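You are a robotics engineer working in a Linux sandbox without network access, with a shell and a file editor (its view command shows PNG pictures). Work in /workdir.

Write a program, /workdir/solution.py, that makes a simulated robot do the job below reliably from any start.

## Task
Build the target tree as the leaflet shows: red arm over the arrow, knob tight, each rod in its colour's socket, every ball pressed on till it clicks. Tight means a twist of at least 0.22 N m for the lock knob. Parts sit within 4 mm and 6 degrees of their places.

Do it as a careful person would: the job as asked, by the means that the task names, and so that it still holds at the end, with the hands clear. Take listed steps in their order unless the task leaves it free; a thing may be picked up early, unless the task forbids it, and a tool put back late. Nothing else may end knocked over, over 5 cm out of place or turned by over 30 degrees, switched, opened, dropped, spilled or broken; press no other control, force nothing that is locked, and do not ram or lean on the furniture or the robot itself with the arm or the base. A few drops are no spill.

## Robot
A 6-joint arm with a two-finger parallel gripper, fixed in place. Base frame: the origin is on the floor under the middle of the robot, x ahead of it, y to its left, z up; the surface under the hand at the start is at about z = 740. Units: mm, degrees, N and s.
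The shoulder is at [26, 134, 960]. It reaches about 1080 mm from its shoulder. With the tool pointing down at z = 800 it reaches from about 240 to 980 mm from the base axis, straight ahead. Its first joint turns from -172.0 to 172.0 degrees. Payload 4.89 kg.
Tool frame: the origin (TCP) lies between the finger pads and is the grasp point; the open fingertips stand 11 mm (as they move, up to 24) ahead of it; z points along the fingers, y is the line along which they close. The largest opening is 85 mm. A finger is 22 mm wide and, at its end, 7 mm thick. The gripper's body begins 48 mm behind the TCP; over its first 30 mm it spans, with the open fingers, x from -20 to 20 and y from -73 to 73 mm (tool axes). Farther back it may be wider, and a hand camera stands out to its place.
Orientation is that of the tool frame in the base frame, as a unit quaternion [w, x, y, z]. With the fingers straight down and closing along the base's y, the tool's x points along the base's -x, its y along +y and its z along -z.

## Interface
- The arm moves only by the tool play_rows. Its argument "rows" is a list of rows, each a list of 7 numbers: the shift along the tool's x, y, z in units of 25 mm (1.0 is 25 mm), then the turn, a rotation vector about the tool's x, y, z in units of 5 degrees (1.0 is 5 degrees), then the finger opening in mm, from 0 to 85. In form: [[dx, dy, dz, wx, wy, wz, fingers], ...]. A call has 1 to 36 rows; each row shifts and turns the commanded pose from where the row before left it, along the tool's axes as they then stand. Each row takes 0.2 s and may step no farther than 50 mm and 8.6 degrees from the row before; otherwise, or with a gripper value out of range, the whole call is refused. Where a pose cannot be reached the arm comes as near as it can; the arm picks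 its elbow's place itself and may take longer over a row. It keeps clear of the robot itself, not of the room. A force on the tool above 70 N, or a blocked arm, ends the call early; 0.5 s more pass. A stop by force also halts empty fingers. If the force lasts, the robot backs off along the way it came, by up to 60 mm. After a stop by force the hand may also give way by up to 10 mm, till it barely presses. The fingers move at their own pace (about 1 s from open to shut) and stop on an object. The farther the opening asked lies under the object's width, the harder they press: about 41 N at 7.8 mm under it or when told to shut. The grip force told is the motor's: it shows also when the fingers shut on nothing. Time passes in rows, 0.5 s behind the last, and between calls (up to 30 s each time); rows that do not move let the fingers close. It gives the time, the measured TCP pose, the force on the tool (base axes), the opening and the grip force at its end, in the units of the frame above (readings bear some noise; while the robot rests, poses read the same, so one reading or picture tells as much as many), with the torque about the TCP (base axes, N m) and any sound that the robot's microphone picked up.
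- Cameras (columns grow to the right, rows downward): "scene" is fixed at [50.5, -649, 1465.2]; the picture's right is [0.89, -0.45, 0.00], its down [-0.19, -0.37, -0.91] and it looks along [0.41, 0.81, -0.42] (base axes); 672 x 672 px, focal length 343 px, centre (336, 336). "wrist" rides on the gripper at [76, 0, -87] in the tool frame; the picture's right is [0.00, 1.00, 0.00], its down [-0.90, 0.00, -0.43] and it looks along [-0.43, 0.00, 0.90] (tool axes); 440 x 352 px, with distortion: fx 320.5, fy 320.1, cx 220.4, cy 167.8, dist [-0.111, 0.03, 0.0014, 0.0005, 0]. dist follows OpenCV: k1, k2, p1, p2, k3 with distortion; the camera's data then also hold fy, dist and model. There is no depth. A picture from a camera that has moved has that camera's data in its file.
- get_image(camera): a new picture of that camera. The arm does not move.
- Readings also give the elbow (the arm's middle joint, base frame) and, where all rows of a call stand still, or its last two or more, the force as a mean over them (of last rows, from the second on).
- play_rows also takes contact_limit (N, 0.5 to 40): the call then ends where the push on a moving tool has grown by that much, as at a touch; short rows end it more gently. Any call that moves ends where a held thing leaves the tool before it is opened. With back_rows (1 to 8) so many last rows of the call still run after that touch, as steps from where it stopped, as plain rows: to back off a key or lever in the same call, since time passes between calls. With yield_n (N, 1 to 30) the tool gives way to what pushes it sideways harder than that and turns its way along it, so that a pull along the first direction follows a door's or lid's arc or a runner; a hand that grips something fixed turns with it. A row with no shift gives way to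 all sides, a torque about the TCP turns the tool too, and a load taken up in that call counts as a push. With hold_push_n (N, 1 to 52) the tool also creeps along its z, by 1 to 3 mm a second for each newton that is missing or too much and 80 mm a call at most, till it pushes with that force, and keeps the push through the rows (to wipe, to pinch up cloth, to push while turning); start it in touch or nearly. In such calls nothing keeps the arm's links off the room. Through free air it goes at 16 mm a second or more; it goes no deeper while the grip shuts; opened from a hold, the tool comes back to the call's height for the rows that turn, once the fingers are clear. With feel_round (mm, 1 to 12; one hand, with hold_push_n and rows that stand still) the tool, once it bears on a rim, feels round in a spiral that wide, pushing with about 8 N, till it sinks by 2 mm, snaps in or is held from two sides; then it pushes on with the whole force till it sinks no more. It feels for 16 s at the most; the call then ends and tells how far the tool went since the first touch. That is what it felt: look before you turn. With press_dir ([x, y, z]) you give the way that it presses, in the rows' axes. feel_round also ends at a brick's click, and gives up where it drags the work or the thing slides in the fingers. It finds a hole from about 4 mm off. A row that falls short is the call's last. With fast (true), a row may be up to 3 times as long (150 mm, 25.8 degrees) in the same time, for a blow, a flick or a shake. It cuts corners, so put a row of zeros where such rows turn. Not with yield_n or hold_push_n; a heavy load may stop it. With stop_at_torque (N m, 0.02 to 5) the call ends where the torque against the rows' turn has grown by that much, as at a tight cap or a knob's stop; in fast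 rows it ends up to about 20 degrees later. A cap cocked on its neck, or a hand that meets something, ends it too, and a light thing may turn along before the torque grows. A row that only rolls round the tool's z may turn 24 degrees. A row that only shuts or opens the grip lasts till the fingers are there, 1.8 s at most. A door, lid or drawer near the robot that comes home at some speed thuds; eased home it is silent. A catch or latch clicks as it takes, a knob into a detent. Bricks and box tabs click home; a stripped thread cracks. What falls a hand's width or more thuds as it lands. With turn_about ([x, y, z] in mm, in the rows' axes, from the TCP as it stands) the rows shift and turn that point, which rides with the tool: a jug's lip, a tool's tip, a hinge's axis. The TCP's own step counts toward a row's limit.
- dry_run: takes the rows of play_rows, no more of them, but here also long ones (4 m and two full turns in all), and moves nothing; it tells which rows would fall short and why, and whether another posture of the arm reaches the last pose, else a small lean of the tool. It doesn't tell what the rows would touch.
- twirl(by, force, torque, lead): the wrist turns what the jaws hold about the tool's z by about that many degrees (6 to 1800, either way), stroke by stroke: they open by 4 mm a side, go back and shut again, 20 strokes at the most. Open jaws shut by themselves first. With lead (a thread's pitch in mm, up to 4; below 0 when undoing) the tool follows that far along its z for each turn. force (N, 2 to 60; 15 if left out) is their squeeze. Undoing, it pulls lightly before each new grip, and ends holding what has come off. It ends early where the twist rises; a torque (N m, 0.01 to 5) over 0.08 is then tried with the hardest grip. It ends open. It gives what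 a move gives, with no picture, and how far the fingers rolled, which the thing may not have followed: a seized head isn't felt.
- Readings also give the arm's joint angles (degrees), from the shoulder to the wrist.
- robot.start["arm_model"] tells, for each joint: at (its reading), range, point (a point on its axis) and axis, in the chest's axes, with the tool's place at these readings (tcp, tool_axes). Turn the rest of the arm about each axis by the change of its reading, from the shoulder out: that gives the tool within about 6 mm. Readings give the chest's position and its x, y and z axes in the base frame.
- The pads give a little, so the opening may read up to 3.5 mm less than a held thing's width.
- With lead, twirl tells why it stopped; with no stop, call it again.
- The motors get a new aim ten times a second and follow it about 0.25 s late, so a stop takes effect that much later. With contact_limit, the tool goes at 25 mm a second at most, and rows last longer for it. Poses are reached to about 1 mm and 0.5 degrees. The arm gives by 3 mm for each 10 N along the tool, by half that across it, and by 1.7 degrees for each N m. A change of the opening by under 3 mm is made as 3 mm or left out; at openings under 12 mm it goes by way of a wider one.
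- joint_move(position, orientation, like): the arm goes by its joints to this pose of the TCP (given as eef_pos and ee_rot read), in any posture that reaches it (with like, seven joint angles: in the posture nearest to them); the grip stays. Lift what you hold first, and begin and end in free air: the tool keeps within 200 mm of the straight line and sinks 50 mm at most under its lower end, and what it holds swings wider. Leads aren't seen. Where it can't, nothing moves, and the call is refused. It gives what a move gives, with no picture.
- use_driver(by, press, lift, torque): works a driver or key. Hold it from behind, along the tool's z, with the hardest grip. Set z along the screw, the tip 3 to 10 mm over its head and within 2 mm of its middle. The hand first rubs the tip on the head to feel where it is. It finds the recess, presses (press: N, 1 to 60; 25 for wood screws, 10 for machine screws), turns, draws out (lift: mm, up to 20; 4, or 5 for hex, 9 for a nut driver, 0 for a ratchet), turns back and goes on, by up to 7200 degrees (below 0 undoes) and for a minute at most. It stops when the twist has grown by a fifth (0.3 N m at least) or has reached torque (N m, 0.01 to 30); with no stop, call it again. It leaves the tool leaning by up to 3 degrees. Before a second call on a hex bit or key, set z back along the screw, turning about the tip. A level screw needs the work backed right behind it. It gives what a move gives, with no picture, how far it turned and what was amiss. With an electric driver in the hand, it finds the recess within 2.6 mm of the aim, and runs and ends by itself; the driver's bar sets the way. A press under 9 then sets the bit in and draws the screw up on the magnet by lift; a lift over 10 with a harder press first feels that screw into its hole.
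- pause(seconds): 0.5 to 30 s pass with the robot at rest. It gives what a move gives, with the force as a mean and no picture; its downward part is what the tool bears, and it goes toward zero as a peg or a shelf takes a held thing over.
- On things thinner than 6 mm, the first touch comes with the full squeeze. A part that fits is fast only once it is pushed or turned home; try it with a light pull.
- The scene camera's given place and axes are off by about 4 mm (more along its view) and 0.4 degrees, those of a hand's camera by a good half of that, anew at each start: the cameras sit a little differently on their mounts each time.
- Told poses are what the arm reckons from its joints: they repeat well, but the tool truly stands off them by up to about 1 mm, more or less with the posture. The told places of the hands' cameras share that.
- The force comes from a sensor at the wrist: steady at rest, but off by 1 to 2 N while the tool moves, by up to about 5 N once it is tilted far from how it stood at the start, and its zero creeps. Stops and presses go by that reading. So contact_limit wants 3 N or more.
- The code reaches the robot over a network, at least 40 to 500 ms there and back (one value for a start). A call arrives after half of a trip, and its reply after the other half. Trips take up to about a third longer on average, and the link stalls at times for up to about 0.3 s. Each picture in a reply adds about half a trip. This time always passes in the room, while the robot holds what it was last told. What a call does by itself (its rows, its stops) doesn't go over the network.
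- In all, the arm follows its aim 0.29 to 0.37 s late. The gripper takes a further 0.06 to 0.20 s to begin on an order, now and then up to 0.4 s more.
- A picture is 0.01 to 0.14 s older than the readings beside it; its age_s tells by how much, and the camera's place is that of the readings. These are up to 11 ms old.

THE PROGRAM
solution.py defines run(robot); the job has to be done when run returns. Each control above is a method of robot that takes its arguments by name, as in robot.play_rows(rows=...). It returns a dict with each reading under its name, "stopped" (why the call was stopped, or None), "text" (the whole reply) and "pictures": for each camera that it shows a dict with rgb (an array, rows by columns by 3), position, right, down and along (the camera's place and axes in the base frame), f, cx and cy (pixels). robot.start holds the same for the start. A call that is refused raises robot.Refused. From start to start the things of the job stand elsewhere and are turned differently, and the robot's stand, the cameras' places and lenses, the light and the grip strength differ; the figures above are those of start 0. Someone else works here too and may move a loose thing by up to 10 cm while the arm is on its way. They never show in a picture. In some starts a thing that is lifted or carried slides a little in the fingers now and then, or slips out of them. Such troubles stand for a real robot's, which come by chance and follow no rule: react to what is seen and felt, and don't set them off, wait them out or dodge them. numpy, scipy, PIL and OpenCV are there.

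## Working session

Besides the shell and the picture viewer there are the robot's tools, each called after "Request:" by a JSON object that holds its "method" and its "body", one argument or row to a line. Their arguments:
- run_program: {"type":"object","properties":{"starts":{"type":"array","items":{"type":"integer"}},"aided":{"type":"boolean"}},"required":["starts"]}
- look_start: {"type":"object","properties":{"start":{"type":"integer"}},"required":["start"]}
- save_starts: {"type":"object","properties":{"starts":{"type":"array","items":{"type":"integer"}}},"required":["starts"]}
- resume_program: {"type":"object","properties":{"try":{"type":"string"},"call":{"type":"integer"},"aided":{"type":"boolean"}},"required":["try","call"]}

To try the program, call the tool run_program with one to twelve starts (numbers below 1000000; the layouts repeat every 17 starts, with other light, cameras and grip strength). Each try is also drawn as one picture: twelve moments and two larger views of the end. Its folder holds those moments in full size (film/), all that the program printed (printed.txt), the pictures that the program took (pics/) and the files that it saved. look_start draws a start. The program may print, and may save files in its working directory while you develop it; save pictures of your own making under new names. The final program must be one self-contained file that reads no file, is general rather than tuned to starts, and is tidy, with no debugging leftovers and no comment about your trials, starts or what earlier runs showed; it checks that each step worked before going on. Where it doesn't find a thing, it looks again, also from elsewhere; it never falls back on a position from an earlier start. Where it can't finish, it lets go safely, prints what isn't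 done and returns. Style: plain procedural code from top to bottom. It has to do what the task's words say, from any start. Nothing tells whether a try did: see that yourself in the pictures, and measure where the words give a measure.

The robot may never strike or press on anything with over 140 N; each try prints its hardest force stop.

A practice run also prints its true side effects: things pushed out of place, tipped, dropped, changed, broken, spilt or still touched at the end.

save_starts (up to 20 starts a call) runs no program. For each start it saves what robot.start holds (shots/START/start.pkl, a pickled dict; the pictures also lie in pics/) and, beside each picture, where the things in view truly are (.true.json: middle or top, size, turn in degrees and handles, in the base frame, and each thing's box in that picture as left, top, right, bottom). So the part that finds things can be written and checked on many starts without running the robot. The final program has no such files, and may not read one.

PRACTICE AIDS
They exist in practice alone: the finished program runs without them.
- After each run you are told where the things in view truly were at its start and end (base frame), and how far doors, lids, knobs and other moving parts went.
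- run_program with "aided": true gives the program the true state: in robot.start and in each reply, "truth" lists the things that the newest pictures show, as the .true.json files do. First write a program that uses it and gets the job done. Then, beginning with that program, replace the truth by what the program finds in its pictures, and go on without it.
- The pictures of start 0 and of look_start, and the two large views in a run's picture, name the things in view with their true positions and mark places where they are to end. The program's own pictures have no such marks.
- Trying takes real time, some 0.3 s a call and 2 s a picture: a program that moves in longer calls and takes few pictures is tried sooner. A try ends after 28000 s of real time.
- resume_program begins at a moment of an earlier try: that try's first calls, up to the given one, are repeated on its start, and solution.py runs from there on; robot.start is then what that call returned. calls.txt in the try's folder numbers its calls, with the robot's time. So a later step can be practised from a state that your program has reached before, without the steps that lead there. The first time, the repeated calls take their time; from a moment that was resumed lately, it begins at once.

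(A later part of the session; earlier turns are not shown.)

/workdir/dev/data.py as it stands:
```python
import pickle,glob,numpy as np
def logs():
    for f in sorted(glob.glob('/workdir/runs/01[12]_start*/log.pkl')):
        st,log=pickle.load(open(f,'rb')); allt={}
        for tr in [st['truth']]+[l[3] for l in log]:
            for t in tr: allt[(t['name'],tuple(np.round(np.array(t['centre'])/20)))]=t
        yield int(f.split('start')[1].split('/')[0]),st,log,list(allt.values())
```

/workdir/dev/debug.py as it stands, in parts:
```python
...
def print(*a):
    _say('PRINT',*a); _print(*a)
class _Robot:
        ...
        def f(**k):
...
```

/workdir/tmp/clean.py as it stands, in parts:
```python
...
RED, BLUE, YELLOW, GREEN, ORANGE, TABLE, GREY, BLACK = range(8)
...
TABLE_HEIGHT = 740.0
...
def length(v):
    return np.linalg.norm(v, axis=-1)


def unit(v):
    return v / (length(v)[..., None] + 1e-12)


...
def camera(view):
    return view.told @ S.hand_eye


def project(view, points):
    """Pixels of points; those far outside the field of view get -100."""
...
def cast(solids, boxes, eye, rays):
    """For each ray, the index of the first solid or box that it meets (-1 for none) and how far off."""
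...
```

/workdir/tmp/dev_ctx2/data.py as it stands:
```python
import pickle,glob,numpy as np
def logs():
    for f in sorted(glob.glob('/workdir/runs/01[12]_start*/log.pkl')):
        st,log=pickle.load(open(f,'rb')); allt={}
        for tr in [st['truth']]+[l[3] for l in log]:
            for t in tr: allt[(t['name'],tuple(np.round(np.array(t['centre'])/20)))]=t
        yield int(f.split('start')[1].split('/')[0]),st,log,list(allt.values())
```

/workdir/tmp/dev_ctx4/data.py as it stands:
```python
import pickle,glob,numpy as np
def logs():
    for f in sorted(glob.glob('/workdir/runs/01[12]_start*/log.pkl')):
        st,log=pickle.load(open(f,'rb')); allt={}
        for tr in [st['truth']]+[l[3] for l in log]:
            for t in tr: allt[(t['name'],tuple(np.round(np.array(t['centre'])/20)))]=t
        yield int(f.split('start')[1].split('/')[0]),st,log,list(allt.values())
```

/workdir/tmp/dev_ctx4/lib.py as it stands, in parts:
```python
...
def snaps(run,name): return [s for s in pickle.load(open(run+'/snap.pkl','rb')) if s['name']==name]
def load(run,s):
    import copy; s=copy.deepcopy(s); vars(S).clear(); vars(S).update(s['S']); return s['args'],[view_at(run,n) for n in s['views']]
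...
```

```bash
cd /workdir; for r in 018_start42 018_start47 018_start48; do for n in $(grep -n "PRINT.*slipped" runs/$r/debug.txt | cut -d: -f1); do echo $r; sed -n "1,${n}p" runs/$r/debug.txt | grep "plan_grasp.*lean" | tail -1; sed -n "$((n-7)),${n}p" runs/$r/debug.txt | cut -c1-230; echo; done; done; grep -l "left the tool" runs/*/debug.txt
```

```text
018_start42
    plan_grasp 3.1s ('lean -50 h39 bite -3 o30', 'roll 160 tilt 39', 'seat')
    fit #403 follow_carrier hub 0.72/1020 [ 0.2  0.3  0.4 -0.   0.   0.1] err[-0.5  0.6 -0.1] tilt 0.0/0 yaw 0.5
  #404 straight 2 {'contact_limit': 8} t 1032.0 [456.7, 432.5, 861.5] F [0.3, 1.0, 1.1] o 10.9 seat[-0.3 -0.2 26.4] 
    fit #405 follow_held red rod 0.86/106 [ 0.1 -0.2  0.6  0.   0.7 -0.3] err[1.  1.4 1.4] tilt 27.6/26
    fit #405 follow_carrier hub 0.71/873 [ 0.4 -0.1  0.4 -0.   0.  -0.1] err[-0.8  0.4 -0.1] tilt 0.0/0 yaw 0.5
  #406 straight 16 {'contact_limit': 4} t 1034.8 [459.1, 433.5, 855.0] F [-0.1, 0.7, 1.7] o 10.9 seat[ 0.   1.  19.3] stopped in row 6: CONTACT
  #407 press 6 {'hold_push_n': 6} t 1036.9 [459.1, 434.0, 855.0] F [-2.8, -1.4, 5.9] o 10.9 seat[-0.4  0.5 19.2] mean force: [-1.94, -1.1, 5.02]
  #408 press 4 {'hold_push_n': 8, 'feel_round': 3} t 1042.4 [457.2, 435.1, 851.2] F [0.8, 1.2, 0.2] o 0.0 seat[ 2.1 -1.3 16.1] mean force: [-2.58, -1.33, 6.88] | the tool went since the first touch: [-1.7, 1.2, -4.0] | stopped in 
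PRINT the red rod slipped out of the fingers

018_start47
    plan_grasp 4.0s ('lean 71 h21 bite 8 o44', 'roll 147 tilt 20', 'move')
  #155 straight 1 {'contact_limit': 8} t 336.5 [530.5, 590.8, 768.7] F [0.0, 0.5, -2.2] o 44.3  
  #156 set_fingers 1  t 338.3 [530.6, 590.8, 768.8] F [0.1, 0.6, -1.6] o 28.1  mean force: [0.09, 0.48, -1.81]
    fit #157 follow_held lock knob 0.50/101 [ 0.2  0.5  1.6 -0.   0.3 -0.5] err[ 0.7 -1.4 -1.4] tilt 91.2/90
    SLID [-0.  -0.1  1.7 -0.   0.9 -6.5] err[-0.1 -1.5 -1.5] tilt 90.5/90
  #158 straight 5 {'contact_limit': 12} t 342.3 [532.5, 603.7, 805.7] F [-0.4, 0.3, -3.0] o 28.1  
PUT_DOWN lock knob
  #159 travel 18  t 344.8 [450.3, 612.6, 802.0] F [-0.1, -0.8, -1.5] o 0.0  stopped in row 8: the held thing left the tool; the commanded pose is now the measured one
PRINT the lock knob slipped out of the fingers

018_start48
    plan_grasp 0.3s ('lean -0 h24 bite 10 o48', 'roll 58 tilt 0', 'seat')
  #32 straight 1  t 68.9 [390.2, 589.2, 853.4] F [-0.5, -0.5, 0.2] o 48.4  
  #33 straight 4 {'contact_limit': 8} t 72.8 [390.1, 589.8, 777.6] F [0.0, -0.1, 0.3] o 48.4  
    fit #34 grip hub 0.82/691 [-0.  -0.1  0.   0.  -0.   0. ] err[-0.4  0.4 -0.5] tilt 0.0/0 yaw 0.1
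  #35 straight 1 {'contact_limit': 8} t 74.2 [390.3, 589.8, 776.9] F [0.3, -0.5, 0.1] o 48.4  
  #36 set_fingers 1  t 75.8 [390.2, 589.8, 776.9] F [0.6, 0.0, 0.0] o 32.0  mean force: [0.13, -0.38, 0.3]
    fit #37 follow_held hub 0.80/279 [ 0.1 -0.5 -0.1 -0.1 -0.3 -0. ] err[-0.5  0.4 -0.4] tilt 0.4/0 yaw 0.1
  #38 straight 5 {'contact_limit': 12} t 78.2 [390.0, 589.5, 809.8] F [0.2, -0.3, -0.4] o 0.0  stopped in row 5: the held thing left the tool; the commanded pose is now the measured one
PRINT the hub slipped out of the fingers

runs/014_start20/debug.txt
runs/016_start26/debug.txt
runs/017_start37/debug.txt
runs/017_start40/debug.txt
runs/018_start42/debug.txt
runs/018_start47/debug.txt
runs/018_start48/debug.txt
```

```bash
cd /workdir; for r in 43 44 45 49 50; do echo == $r; n=$(grep -n "^DROP" runs/018_start$r/debug.txt | tail -1 | cut -d: -f1); tail -n +$n runs/018_start$r/debug.txt | grep -v "travel\|straight" | cut -c1-190 | grep -v "^FIND\|^SURVEY\|^SIGHT\|find_all" | head -14; tail -n +$n runs/018_start$r/debug.txt | grep -m1 -A1 "^SURVEY" | tail -1 | cut -c1-30; done
```

```text
== 43
DROP ball for the blue rod 7
PRINT dropped
    sightings 0.5s [[750.0, 254.0, 846.0], [772.0, 321.0, 752.0], [811.0, 283.0, 756.0], [663.0, 221.0, 748.0], [699.0, 258.0, 746.0]]
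    find_fallen 0.4s ('0.00', array([726.9, 252.3, 754. ]), '')
PRINT the ball for the blue rod is not where it was seen
    sightings 0.5s [[727.0, 569.0, 756.0], [944.0, 214.0, 758.0], [805.0, 172.0, 748.0], [900.0, 248.0, 766.0], [920.0, 194.0, 750.0]]
    sightings 0.0s [[782.0, 496.0, 784.0], [695.0, 526.0, 880.0], [801.0, 491.0, 764.0], [681.0, 641.0, 762.0], [718.0, 583.0, 760.0]]
    find_fallen 0.2s ('0.00', array([718.2, 583.2, 760. ]), '')
    sightings 0.0s [[880.0, 223.0, 758.0], [943.0, 214.0, 760.0], [922.0, 189.0, 758.0], [901.0, 250.0, 764.0], [894.0, 209.0, 832.0]]
    find_fallen 0.2s ('0.45', array([942.8, 213.7, 760. ]), 'err[223.9 -48.2  -9.9] tilt 0.1/0')
    sightings 0.2s [[770.0, 171.0, 826.0], [761.0, 219.0, 750.0], [796.0, 186.0, 748.0], [881.0, 227.0, 752.0], [923.0, 190.0, 754.0]]
    find_fallen 0.2s ('0.00', array([796.4, 186.1, 748. ]), '')
    sightings 0.1s [[935.0, 200.0, 764.0], [880.0, 223.0, 762.0], [835.0, 242.0, 858.0], [796.0, 185.0, 746.0], [901.0, 251.0, 764.0]]
    find_fallen 0.2s ('0.00', array([901.3, 250.5, 764. ]), '')
  #447 travel 20  t 1215.8 [18
== 44
DROP ball for the blue rod 4
PRINT dropped
    sightings 0.3s [[873.0, 407.0, 754.0], [652.0, 209.0, 746.0], [709.0, 266.0, 748.0], [757.0, 220.0, 756.0], [705.0, 530.0, 770.0]]
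    sightings 0.0s [[801.0, 358.0, 816.0], [762.0, 371.0, 760.0], [818.0, 343.0, 762.0], [767.0, 357.0, 784.0], [807.0, 347.0, 846.0]]
    find_fallen 0.2s ('0.00', array([872.6, 406.8, 754. ]), '')
    sightings 0.2s [[692.0, 226.0, 746.0], [653.0, 208.0, 746.0], [726.0, 227.0, 750.0], [697.0, 258.0, 748.0], [695.0, 161.0, 746.0]]
    find_fallen 0.3s ('0.00', array([652.5, 208.5, 746. ]), '')
    sightings 0.2s [[723.0, 256.0, 748.0], [702.0, 274.0, 868.0], [761.0, 219.0, 746.0], [652.0, 207.0, 746.0], [797.0, 318.0, 752.0]]
    find_fallen 0.2s ('0.00', array([697.1, 257.9, 748. ]), '')
    sightings 0.3s [[723.0, 257.0, 750.0], [748.0, 226.0, 872.0], [753.0, 196.0, 814.0], [908.0, 261.0, 752.0], [792.0, 160.0, 750.0]]
    find_fallen 0.2s ('0.00', array([757.7, 221.3, 750. ]), '')
    sightings 0.0s [[748.0, 41.0, 760.0], [716.0, 93.0, 866.0], [795.0, 161.0, 748.0], [733.0, 126.0, 744.0], [750.0, 123.0, 814.0]]
    find_fallen 2.9s ('0.99', array([747.7,  41. , 760. ]), 'err[-1.5  0.1 -0.1] tilt 1.3/0')
PLAN_GRASP ball for the blue rod
  #518 travel 22  t 1267.7 [20
== 45
DROP large ball 3
PRINT dropped
    sightings 0.7s [[766.0, 297.0, 764.0], [915.0, 171.0, 752.0], [804.0, 172.0, 750.0], [695.0, 565.0, 744.0], [653.0, 208.0, 746.0]]
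    sightings 0.2s [[711.0, 266.0, 748.0], [766.0, 304.0, 756.0], [759.0, 223.0, 752.0], [791.0, 272.0, 830.0], [707.0, 268.0, 840.0]]
    find_fallen 0.2s ('0.00', array([765.7, 303.6, 756. ]), '')
    sightings 0.0s [[902.0, 202.0, 780.0], [913.0, 166.0, 766.0], [841.0, 199.0, 840.0], [875.0, 168.0, 834.0], [836.0, 232.0, 752.0]]
    find_fallen 0.2s ('0.00', array([912.7, 165.6, 766. ]), '')
    sightings 0.3s [[760.0, 220.0, 750.0], [760.0, 124.0, 748.0], [729.0, 151.0, 852.0], [764.0, 154.0, 748.0], [804.0, 173.0, 748.0]]
    find_fallen 0.2s ('0.00', array([804. , 172.9, 748. ]), '')
    sightings 0.0s [[748.0, 491.0, 772.0], [756.0, 509.0, 746.0], [735.0, 495.0, 796.0], [704.0, 549.0, 752.0], [630.0, 651.0, 752.0]]
    find_fallen 0.2s ('0.00', array([704.2, 549.4, 752. ]), '')
    sightings 0.1s [[610.0, 149.0, 760.0], [660.0, 194.0, 800.0], [653.0, 209.0, 748.0], [717.0, 149.0, 750.0], [747.0, 117.0, 746.0]]
    find_fallen 1.6s ('0.00', array([610.3, 148.7, 760. ]), '')
PRINT the large ball is not where it was seen
  #208 travel 15  t 625.5 [171
== 49
DROP large ball 11
PRINT dropped
    sightings 0.0s [[579.0, 277.0, 760.0], [622.0, 216.0, 748.0], [655.0, 251.0, 746.0], [596.0, 198.0, 836.0], [664.0, 244.0, 782.0]]
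    find_fallen 1.6s ('0.00', array([579.2, 277. , 760. ]), '')
PRINT the large ball is not where it was seen
    sightings 0.6s [[730.0, 197.0, 750.0], [784.0, 260.0, 762.0], [817.0, 227.0, 764.0], [762.0, 276.0, 762.0], [764.0, 172.0, 748.0]]
    sightings 0.2s [[693.0, 229.0, 746.0], [731.0, 197.0, 746.0], [661.0, 153.0, 750.0], [733.0, 145.0, 746.0], [690.0, 151.0, 746.0]]
    find_fallen 0.2s ('0.00', array([731.1, 197.1, 746. ]), '')
    sightings 0.2s [[755.0, 186.0, 752.0], [730.0, 266.0, 880.0], [718.0, 220.0, 748.0], [829.0, 210.0, 762.0], [760.0, 283.0, 756.0]]
    find_fallen 0.2s ('0.00', array([798.2, 242.5, 762. ]), '')
    sightings 0.2s [[755.0, 187.0, 748.0], [763.0, 280.0, 756.0], [750.0, 239.0, 874.0], [748.0, 198.0, 866.0], [819.0, 229.0, 762.0]]
    find_fallen 0.2s ('0.00', array([818.6, 229. , 762. ]), '')
    sightings 0.1s [[800.0, 241.0, 758.0], [768.0, 272.0, 758.0], [717.0, 220.0, 750.0], [841.0, 207.0, 810.0], [881.0, 211.0, 748.0]]
    find_fallen 0.2s ('0.00', array([768.4, 271.6, 758. ]), '')
  #130 travel 15  t 388.5 [186
== 50
DROP hub 13
PRINT dropped
    fit #67 measure_foot foot 0.84/476 [ 0.8 -0.5 -0.  -0.  -0.  -0. ] err[ 1.   1.  -0.5] tilt 0.0/0 yaw -0.8
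    sightings 0.0s [[349.0, 585.0, 744.0]]
    sightings 0.0s [[347.0, 586.0, 744.0]]
    find_fallen 2.2s ('0.00', array([347. , 585.8, 744. ]), '')
PRINT the hub is not to be seen
    fit #96 measure_foot foot 0.78/476 [-1.8  0.2 -0.  -0.  -0.   0. ] err[ 1.   0.9 -0.5] tilt 0.0/0 yaw -10.0
    sightings 0.0s [[346.0, 586.0, 744.0]]
    sightings 0.0s [[347.0, 586.0, 744.0]]
    find_fallen 3.4s ('0.00', array([347. , 585.9, 744. ]), '')
PRINT the hub is not to be seen
    fit #129 measure_foot foot 0.86/473 [-1.2 -0.4 -0.  -0.  -0.   0. ] err[ 1.   0.9 -0.5] tilt 0.0/0 yaw -2.4
    sightings 0.0s [[347.0, 586.0, 744.0]]
  #42 travel 10  t 98.9 [132.0
```

```bash
cd /workdir; cat > tmp/t_round.py <<'EOF'
exec(open('/workdir/dev/lib.py').read())
def roundness(view, radius):
    grey = view.rgb[..., 0]
    slope = cv2.Sobel(grey, cv2.CV_32F, 1, 0) + 1j * cv2.Sobel(grey, cv2.CV_32F, 0, 1)
    field = slope ** 2 / (abs(slope) ** 2 + G0 ** 2)
    size = radius * view.matrix[0, 0] / (camera(view)[2, 3] - TABLE_HEIGHT - radius)
    steps = np.arange(-int(1.4 * size) - 3, int(1.4 * size) + 4)
    spokes = steps + 1j * steps[:, None] + 1e-6
    scores = []
    for scale in SC:
        ring = np.exp(-((abs(spokes) - scale * size) / 1.0) ** 2)
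        ring = ring / ring.sum() * (spokes / abs(spokes)) ** 2
        scores.append(cv2.filter2D(field.real, -1, ring.real) + cv2.filter2D(field.imag, -1, ring.imag))
    return np.max(scores, 0) * (view.labels == GREY), np.argmax(scores,0)
G0=float(sys.argv[1]); SC=0.7*1.09**np.arange(8)
T=[];F=[];SCL=[]
for run in ['018_start43','018_start44','018_start45','018_start49','017_start41','017_start37']:
    run='/workdir/runs/'+run
    for s in snaps(run,'find_all')[-2:]:
        _,vs=load(run,s)
        for v in vs:
            for rad,key in ((12.5,'target ball'),(17,'large target ball')):
                t0=time.time(); sc,am=roundness(v,rad); dt=time.time()-t0
                tr=[t for t in v.truth if t['name'].endswith('target ball')]
                P=np.array([t['centre'] for t in tr]).reshape(-1,3); px=project(v,P)
                pk=(sc>=cv2.dilate(sc,np.ones((9,9))))&(sc>0.15); pts=np.argwhere(pk)[:,::-1]
                for q in pts:
                    if not len(px) or length(px-q).min()>8: F.append((sc[q[1],q[0]],run[-2:],v.n,*q,rad))
                for t,p,q in zip(tr,P,px):
                    eye=camera(v)[:3,3]
                    if t['name']==key and 14<q[0]<426 and 14<q[1]<338 and cast(np.zeros((0,10)),v.fingers,eye,unit(p-eye)[None])[0][0]<0 and p[2]<800:
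                        u,w=np.rint(q).astype(int); win=sc[w-5:w+6,u-5:u+6]; T.append((win.max(),run[-2:],v.n,u,w,rad,p[2]));SCL.append(am[w-5:w+6,u-5:u+6].flat[win.argmax()])
print(dt,len(T),np.percentile([t[0] for t in T],[5,10,25,50,90]),np.bincount(SCL))
for t in sorted(T):
    if t[-1]>(762 if t[-2]==17 else 757): print('T',np.round(t[0],2),*t[1:])
print('low',[(round(float(t[0]),2),*t[1:3]) for t in sorted(T)[:10]])
F.sort(reverse=True); print([(th,sum(f[0]>th for f in F)) for th in (.2,.25,.3,.35,.4,.5)]); print([(round(float(f[0]),2),f[1],f[2],int(f[3]),int(f[4]),f[5]) for f in F[:10]])
EOF
OMP_NUM_THREADS=1 python3 tmp/t_round.py 0.25 > tmp/o0.txt & OMP_NUM_THREADS=1 python3 tmp/t_round.py 0.12 > tmp/o1.txt; wait; cat tmp/o0.txt | cut -c1-400 | awk 'NR<14 || /^[l\[]/'; cat tmp/o1.txt | cut -c1-400| awk 'NR<14 || /^[l\[]/'
```

```text
0.15054106712341309 114 [0.4  0.52 0.67 0.86 0.96] [23 17 17 18 21 12  3  3]
T 0.07 45 403 46 150 17 777.0
T 0.19 45 389 87 201 17 777.0
T 0.47 44 747 41 144 12.5 780.0
T 0.48 44 790 214 207 12.5 780.0
T 0.49 45 348 67 79 17 777.0
T 0.5 44 753 79 32 12.5 780.0
T 0.51 43 595 138 74 12.5 761.0
T 0.52 43 628 93 145 12.5 766.0
T 0.52 45 391 225 121 17 777.0
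T 0.54 44 796 180 159 12.5 780.0
T 0.56 45 401 189 58 17 777.0
T 0.56 44 749 232 240 12.5 780.0
low [(0.0, '41', 671), (0.07, '45', 403), (0.19, '45', 389), (0.21, '41', 653), (0.26, '41', 655), (0.27, '41', 636), (0.47, '44', 747), (0.48, '44', 790), (0.49, '45', 348), (0.5, '44', 753)]
[(0.2, np.int64(22794)), (0.25, np.int64(14308)), (0.3, np.int64(7944)), (0.35, np.int64(4102)), (0.4, np.int64(1660)), (0.5, np.int64(249))]
[(0.87, '44', 747, 351, 104, 12.5), (0.83, '43', 595, 274, 160, 12.5), (0.82, '37', 762, 130, 27, 12.5), (0.77, '37', 764, 241, 133, 12.5), (0.76, '37', 879, 131, 27, 12.5), (0.76, '43', 626, 361, 26, 12.5), (0.76, '37', 774, 24, 281, 12.5), (0.75, '49', 260, 123, 338, 12.5), (0.74, '37', 766, 181, 312, 17), (0.74, '37', 883, 181, 312, 17)]
0.1493537425994873 114 [0.45 0.56 0.72 0.89 0.98] [24 17 17 18 18 14  2  4]
T 0.08 45 403 46 150 17 777.0
T 0.19 45 389 87 201 17 777.0
T 0.51 44 790 214 207 12.5 780.0
T 0.52 45 348 67 79 17 777.0
T 0.53 44 747 41 144 12.5 780.0
T 0.53 45 391 225 121 17 777.0
T 0.55 43 628 93 145 12.5 766.0
T 0.56 44 753 79 32 12.5 780.0
T 0.56 43 595 138 74 12.5 761.0
T 0.58 44 796 180 159 12.5 780.0
T 0.59 45 401 189 58 17 777.0
T 0.6 43 618 131 196 12.5 766.0
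low [(0.0, '41', 671), (0.08, '45', 403), (0.19, '45', 389), (0.26, '41', 653), (0.32, '41', 636), (0.35, '41', 655), (0.51, '44', 790), (0.52, '45', 348), (0.53, '44', 747), (0.53, '45', 391)]
[(0.2, np.int64(27218)), (0.25, np.int64(18361)), (0.3, np.int64(11269)), (0.35, np.int64(6012)), (0.4, np.int64(2912)), (0.5, np.int64(454))]
[(0.9, '44', 747, 351, 104, 12.5), (0.87, '43', 595, 274, 160, 12.5), (0.86, '49', 260, 123, 338, 12.5), (0.85, '37', 762, 130, 27, 12.5), (0.83, '37', 774, 25, 281, 12.5), (0.83, '37', 891, 20, 284, 12.5), (0.82, '37', 891, 21, 284, 17), (0.81, '44', 796, 313, 337, 12.5), (0.81, '37', 764, 240, 133, 12.5), (0.8, '49', 301, 361, 122, 12.5)]
```

```bash
cd /workdir; ls; ls dev tmp | head -100; wc -l dev/p*.py
```

```text
dev
pics
runs
shots
solution.py
start0
tmp
dev:
base.py
build.sh
cam.py
collect.py
data.py
debug.py
ed.py
explore1.py
explore2.py
explore3.py
explore4.py
explore5.py
explore6.py
explore7.py
explore8.py
hist.py
hubfit.py
lib.py
mont.py
p1_model.py
p2_vision.py
p3_motion.py
p4_job.py
replay.py
replay2.py
rods.py
snap.py
t_bundle.py
t_col.py
t_fallen.py
t_find.py
t_fit.py
t_held.py
t_lie.py
t_model.py
t_plan.py
t_survey.py
t_table.py
x_drop.py

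tmp:
a.png
a.py
a.txt
clean.py
d2.py
d3.py
dbg.py
dev_ctx2
dev_ctx4
dev_ctx5
e.py
he.pkl
he2.pkl
layouts.pkl
m.png
m1.png
o0.txt
o1.txt
o2.txt
s.png
t_round.py
v.py
w.png
  243 dev/p1_model.py
  431 dev/p2_vision.py
  184 dev/p3_motion.py
  563 dev/p4_job.py
 1421 total
```

```bash
cd /workdir; cat dev/p1_model.py
```

```text
"""Builds the target tree: hub, lock knob, large ball, five rods, five small balls.

The parts are modelled as cylinders and spheres. They are found by colour in the wrist
camera's pictures and measured by fitting their outlines, on the table, in the fingers
and on the tree. The same models keep the hand and the arm clear of things.
Lengths are in mm, angles in degrees, and a pose is a 4x4 matrix.
"""
from itertools import product
from types import SimpleNamespace

import cv2
import numpy as np
from scipy.spatial.transform import Rotation

# What a pixel shows. The five colours stand in the order of the hub's sockets.
RED, BLUE, YELLOW, GREEN, ORANGE, TABLE, GREY, BLACK = range(8)
HUES = {RED: (-25, 12, 0.42), BLUE: (203, 255, 0.35), YELLOW: (34, 70, 0.42),      # from, to, least saturation
        GREEN: (90, 155, 0.26), ORANGE: (12, 34, 0.45)}
LIKENESS = np.array([[1, -0.5, -0.5], [0, -1, 1], [0.5, 0.5, -1], [0, 1, -1], [1, 0, -1],  # RGB sums that are high
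                     [-1, 0.5, 0.5], [0, 0, 0], [-0.2, -0.2, -0.2]])                       # on each label
COLOUR_NAMES = ("red", "blue", "yellow", "green", "orange")
TABLE_RGB = np.array([0.63, 1.0, 1.0])
TABLE_HEIGHT = 740.0

ROD_LENGTHS = (68.0, 113.0, 83.0, 128.0, 98.0)
SOCKET_TILT = 28.0
PIN_LENGTH = 20.3
HUB_SEAT = 45.0          # heights over the foot's underside
KNOB_SEAT = 77.0
POST_TOP = 87.0
FOOT_TOP = 17.5
HOLES = range(-90, 91, 45)      # along the rod holder

SURVEY_HEIGHT = 340.0    # of the TCP over the table, well above the leaflet
HOVER = 85.0             # how far over a grip the hand stops to look
KNOB_TORQUE = 0.3        # N m, with some margin over what counts as tight
ATTEMPTS = 10            # for each part

UP = np.array([0.0, 0.0, 1.0])
STILL = np.zeros(6)

# What is known about the robot and the table; filled in by begin().
S = SimpleNamespace()


class Trouble(Exception):
    """A step did not work out; the text says what was seen or felt."""


# ---------------------------------------------------------------- geometry

def length(v):
    return np.linalg.norm(v, axis=-1)


def unit(v):
    return v / (length(v)[..., None] + 1e-12)


def shift(x, y, z):
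    pose = np.eye(4)
    pose[:3, 3] = x, y, z
    return pose


def turn(x, y, z):
    """The turn by a rotation vector."""
    pose = np.eye(4)
    pose[:3, :3] = Rotation.from_rotvec([x, y, z], degrees=True).as_matrix()
    return pose


SPINS = np.array([turn(0, 0, angle) for angle in range(0, 360, 10)])


def twist(values):
    return shift(*values[:3]) @ turn(*values[3:6])


def inverse(pose):
    return np.linalg.inv(pose)


def step_between(start, end):
    """Shift and rotation vector from one pose to another, in the first one's axes."""
    change = inverse(start) @ end
    return np.r_[change[:3, 3], Rotation.from_matrix(change[:3, :3]).as_rotvec(degrees=True)]


def apply(poses, points):
    """Points carried by one pose, or by each of a stack of poses."""
    return points @ np.swapaxes(poses[..., :3, :3], -1, -2) + poses[..., None, :3, 3]


def heading(v):
    return np.degrees(np.arctan2(v[..., 1], v[..., 0]))


def angle_between(u, v):
    return np.degrees(np.arccos(np.clip(u @ v, -1, 1)))


# ---------------------------------------------------------------- models
# A solid is a row: centre (3), axis (3), radius, half length (0 for a sphere), colour,
# and whether its outline is true enough to measure by.

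def cylinder(low, high, radius, colour, exact=True):
    return np.array([[0, 0, (low + high) / 2, 0, 0, 1, radius, (high - low) / 2, colour, exact]], float)


def sphere(height, radius, colour):
    return np.array([[0, 0, height, 0, 0, 0, radius, 0, colour, True]], float)


def placed(solids, pose):
    return np.column_stack([apply(pose, solids[:, :3]), solids[:, 3:6] @ pose[:3, :3].T, solids[:, 6:]])


def filling(solids):
    """Spheres (x, y, z, radius) that roughly fill the solids."""
    spheres = []
    for solid in solids:
        span = max(solid[7] - solid[6] / 2, 0)
        spheres += [np.r_[solid[:3] + step * solid[3:6], solid[6]]
                    for step in np.linspace(-span, span, int(np.ceil(span / solid[6])) + 1)]
    return np.array(spheres)


def socket_mouth(colour):
    """A socket's mouth in the hub's frame, z out of the socket and x away from the hub."""
    return turn(0, 0, 72 * colour) @ shift(49.4, 0, 29.5) @ turn(0, SOCKET_TILT, 0)


def foot_model():
    """The foot, with x along its arrow."""
    return np.vstack([cylinder(2, 14.5, 60, GREY), cylinder(14.5, FOOT_TOP, 57, GREY, False),
                      cylinder(FOOT_TOP, 44.1, 12.2, GREY), cylinder(44.1, 57, 7.5, GREY, False),
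                      cylinder(57, 84.7, 4.15, GREY),
                      placed(cylinder(FOOT_TOP, FOOT_TOP + 0.2, 5, RED, False), shift(26, 0, 0))])


def hub_model():
    """The hub, with x along its red arm."""
    solids = [cylinder(0, 30.8, 16, GREY), cylinder(30.8, 30.9, 4.35, BLACK)]
    for colour in HUES:
        socket = np.vstack([cylinder(-6.9, -1, 8.55, colour), cylinder(-1, -0.9, 4.05, BLACK),
                            cylinder(-25, -6.9, 7, BLACK, False)])
        arm = turn(0, 0, 72 * colour) @ shift(0, 0, 4.5) @ turn(0, 90, 0)
        solids += [placed(socket, socket_mouth(colour)), placed(cylinder(16, 48, 5, GREY, False), arm)]
    return np.vstack(solids)


def knob_model():
    return np.vstack([cylinder(0, 12, 9, RED), cylinder(12, 29.5, 14, RED), cylinder(29.5, 39.2, 7, RED),
                      cylinder(39.2, 40, 6, RED, False), cylinder(40, 46.4, 4, GREY)])


def rod_model(colour):
    top = ROD_LENGTHS[colour]
    return np.vstack([cylinder(0, 23.3, 4, GREY), cylinder(23.3, 42.9, 6.7, colour), cylinder(42.9, 46, 3.85, BLACK, False),
                      cylinder(46, top - 16.1, 3.85, BLACK), cylinder(top - 16.1, top - 9.1, 5.4, GREY),
                      cylinder(top - 9.1, top - 1.4, 2.95, GREY)])


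def ball_model(radius, collar):
    return np.vstack([sphere(radius + 7, radius, GREY), cylinder(0.5, 10, collar, BLACK)])


def new_part(name, kind, model, marks=(), stands_at=0, **details):
    """marks: (colour, point) pairs that it is spotted by. stands_at: how far over the table it stands at first.

    Among the details, it is best gripped at one of the heights in grips, with the fingertips bite
    beyond that, and the fingers then stand apart by something within widths.
    """
    return SimpleNamespace(name=name, kind=kind, model=model, marks=marks, stands_at=stands_at, pose=None,
                           built=False, clicked=False, **details)


def new_seat(carrier, pose, depth):
    """A place for a part in the frame of its carrier, depth below where the two first touch."""
    return SimpleNamespace(carrier=carrier, pose=pose, depth=depth)


def place_of(seat):
    return seat.carrier.pose @ seat.pose


def new_ball(name, radius, collar, carrier, height):
    return new_part(name, "ball", ball_model(radius, collar), [(GREY, (0, 0, radius + 7))], widths=(2 * radius,),
                    grips=(radius + 7,), bite=radius + 2.5, seat=new_seat(carrier, shift(0, 0, height), 8))


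def new_rod(colour):
    top = ROD_LENGTHS[colour]
    lowest = max(top - 51, 39)
    return new_part(COLOUR_NAMES[colour] + " rod", "rod", rod_model(colour), [(colour, (0, 0, 33))], 4, widths=(8, 14),
                    grips=(lowest, lowest + 4, *np.arange(top - 12, 30, -12)), bite=12,
                    seat=new_seat(S.hub, socket_mouth(colour) @ shift(0, 0, -PIN_LENGTH), PIN_LENGTH))


def new_parts():
    holes = np.vstack([placed(cylinder(24, 24.1, 4.35, BLACK), shift(x, 0, 0)) for x in HOLES])
    S.holder = new_part("rod holder", "holder", holes)
    S.foot = new_part("foot", "foot", foot_model(), [(RED, (26, 0, FOOT_TOP))])
    S.hub = new_part("hub", "hub", hub_model(), [(colour, socket_mouth(colour)[:3] @ (0, 0, -3, 1)) for colour in HUES],
                     widths=(32,), grips=(24,), bite=10, seat=new_seat(S.foot, shift(0, 0, HUB_SEAT), POST_TOP - HUB_SEAT))
    S.knob = new_part("lock knob", "knob", knob_model(), [(RED, (0, 0, 22))], widths=(28,), grips=(21,), bite=10,
                      seat=new_seat(S.foot, shift(0, 0, KNOB_SEAT), POST_TOP - KNOB_SEAT))
    large_ball = new_ball("large ball", 17, 8.5, S.knob, 40)
    colours = np.argsort(ROD_LENGTHS)
    rods = [new_rod(colour) for colour in colours]
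    balls = [new_ball("ball for the " + rod.name, 12.5, 7, rod, ROD_LENGTHS[colour] - 8) for rod, colour in zip(rods, colours)]
    S.parts = [S.foot, S.hub, S.knob, large_ball, *rods[::-1], *balls]      # in the order of the leaflet
    S.foot.built = True


def box(pose, size):
    return SimpleNamespace(pose=pose, half=np.array(size, float) / 2)


def fingertip(opening):
    """How far the fingertips stand ahead of the TCP."""
    return np.sqrt(57.0 ** 2 - (opening / 2 - 5) ** 2) - 33


def finger_boxes(tool, opening):
    """The fingers, as far as they hide things from the wrist camera."""
    gap, tip = opening / 2, fingertip(opening)
    return [box(tool @ shift(0, side * (gap + y), tip + z), size) for side in (-1, 1)
            for y, z, size in ((5.5, -19, (24, 11, 40)), (12, -33, (26, 20, 30)), (20, -60, (42, 44, 44)))]


def distances(points, solids, boxes):
    """How far each point is from the nearest solid or box; below 0 inside it."""
    centre, axis, radius, half = solids[:, :3], solids[:, 3:6], solids[:, 6], solids[:, 7]
    along = points @ axis.T - (centre * axis).sum(1)
    square = (points ** 2).sum(1)[:, None] - 2 * points @ centre.T + (centre ** 2).sum(1)
    side, end = np.sqrt(np.maximum(square - along ** 2, 0)) - radius, np.where(half > 0, abs(along) - half, -radius)
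    nearest = np.where((side > 0) & (end > 0), np.hypot(side, end), np.maximum(side, end)).min(1, initial=1e3)
    for block in boxes:
        beyond = abs((points - block.pose[:3, 3]) @ block.pose[:3, :3]) - block.half
        nearest = np.minimum(nearest, length(np.maximum(beyond, 0)) + np.minimum(beyond.max(1), 0))
    return nearest
```

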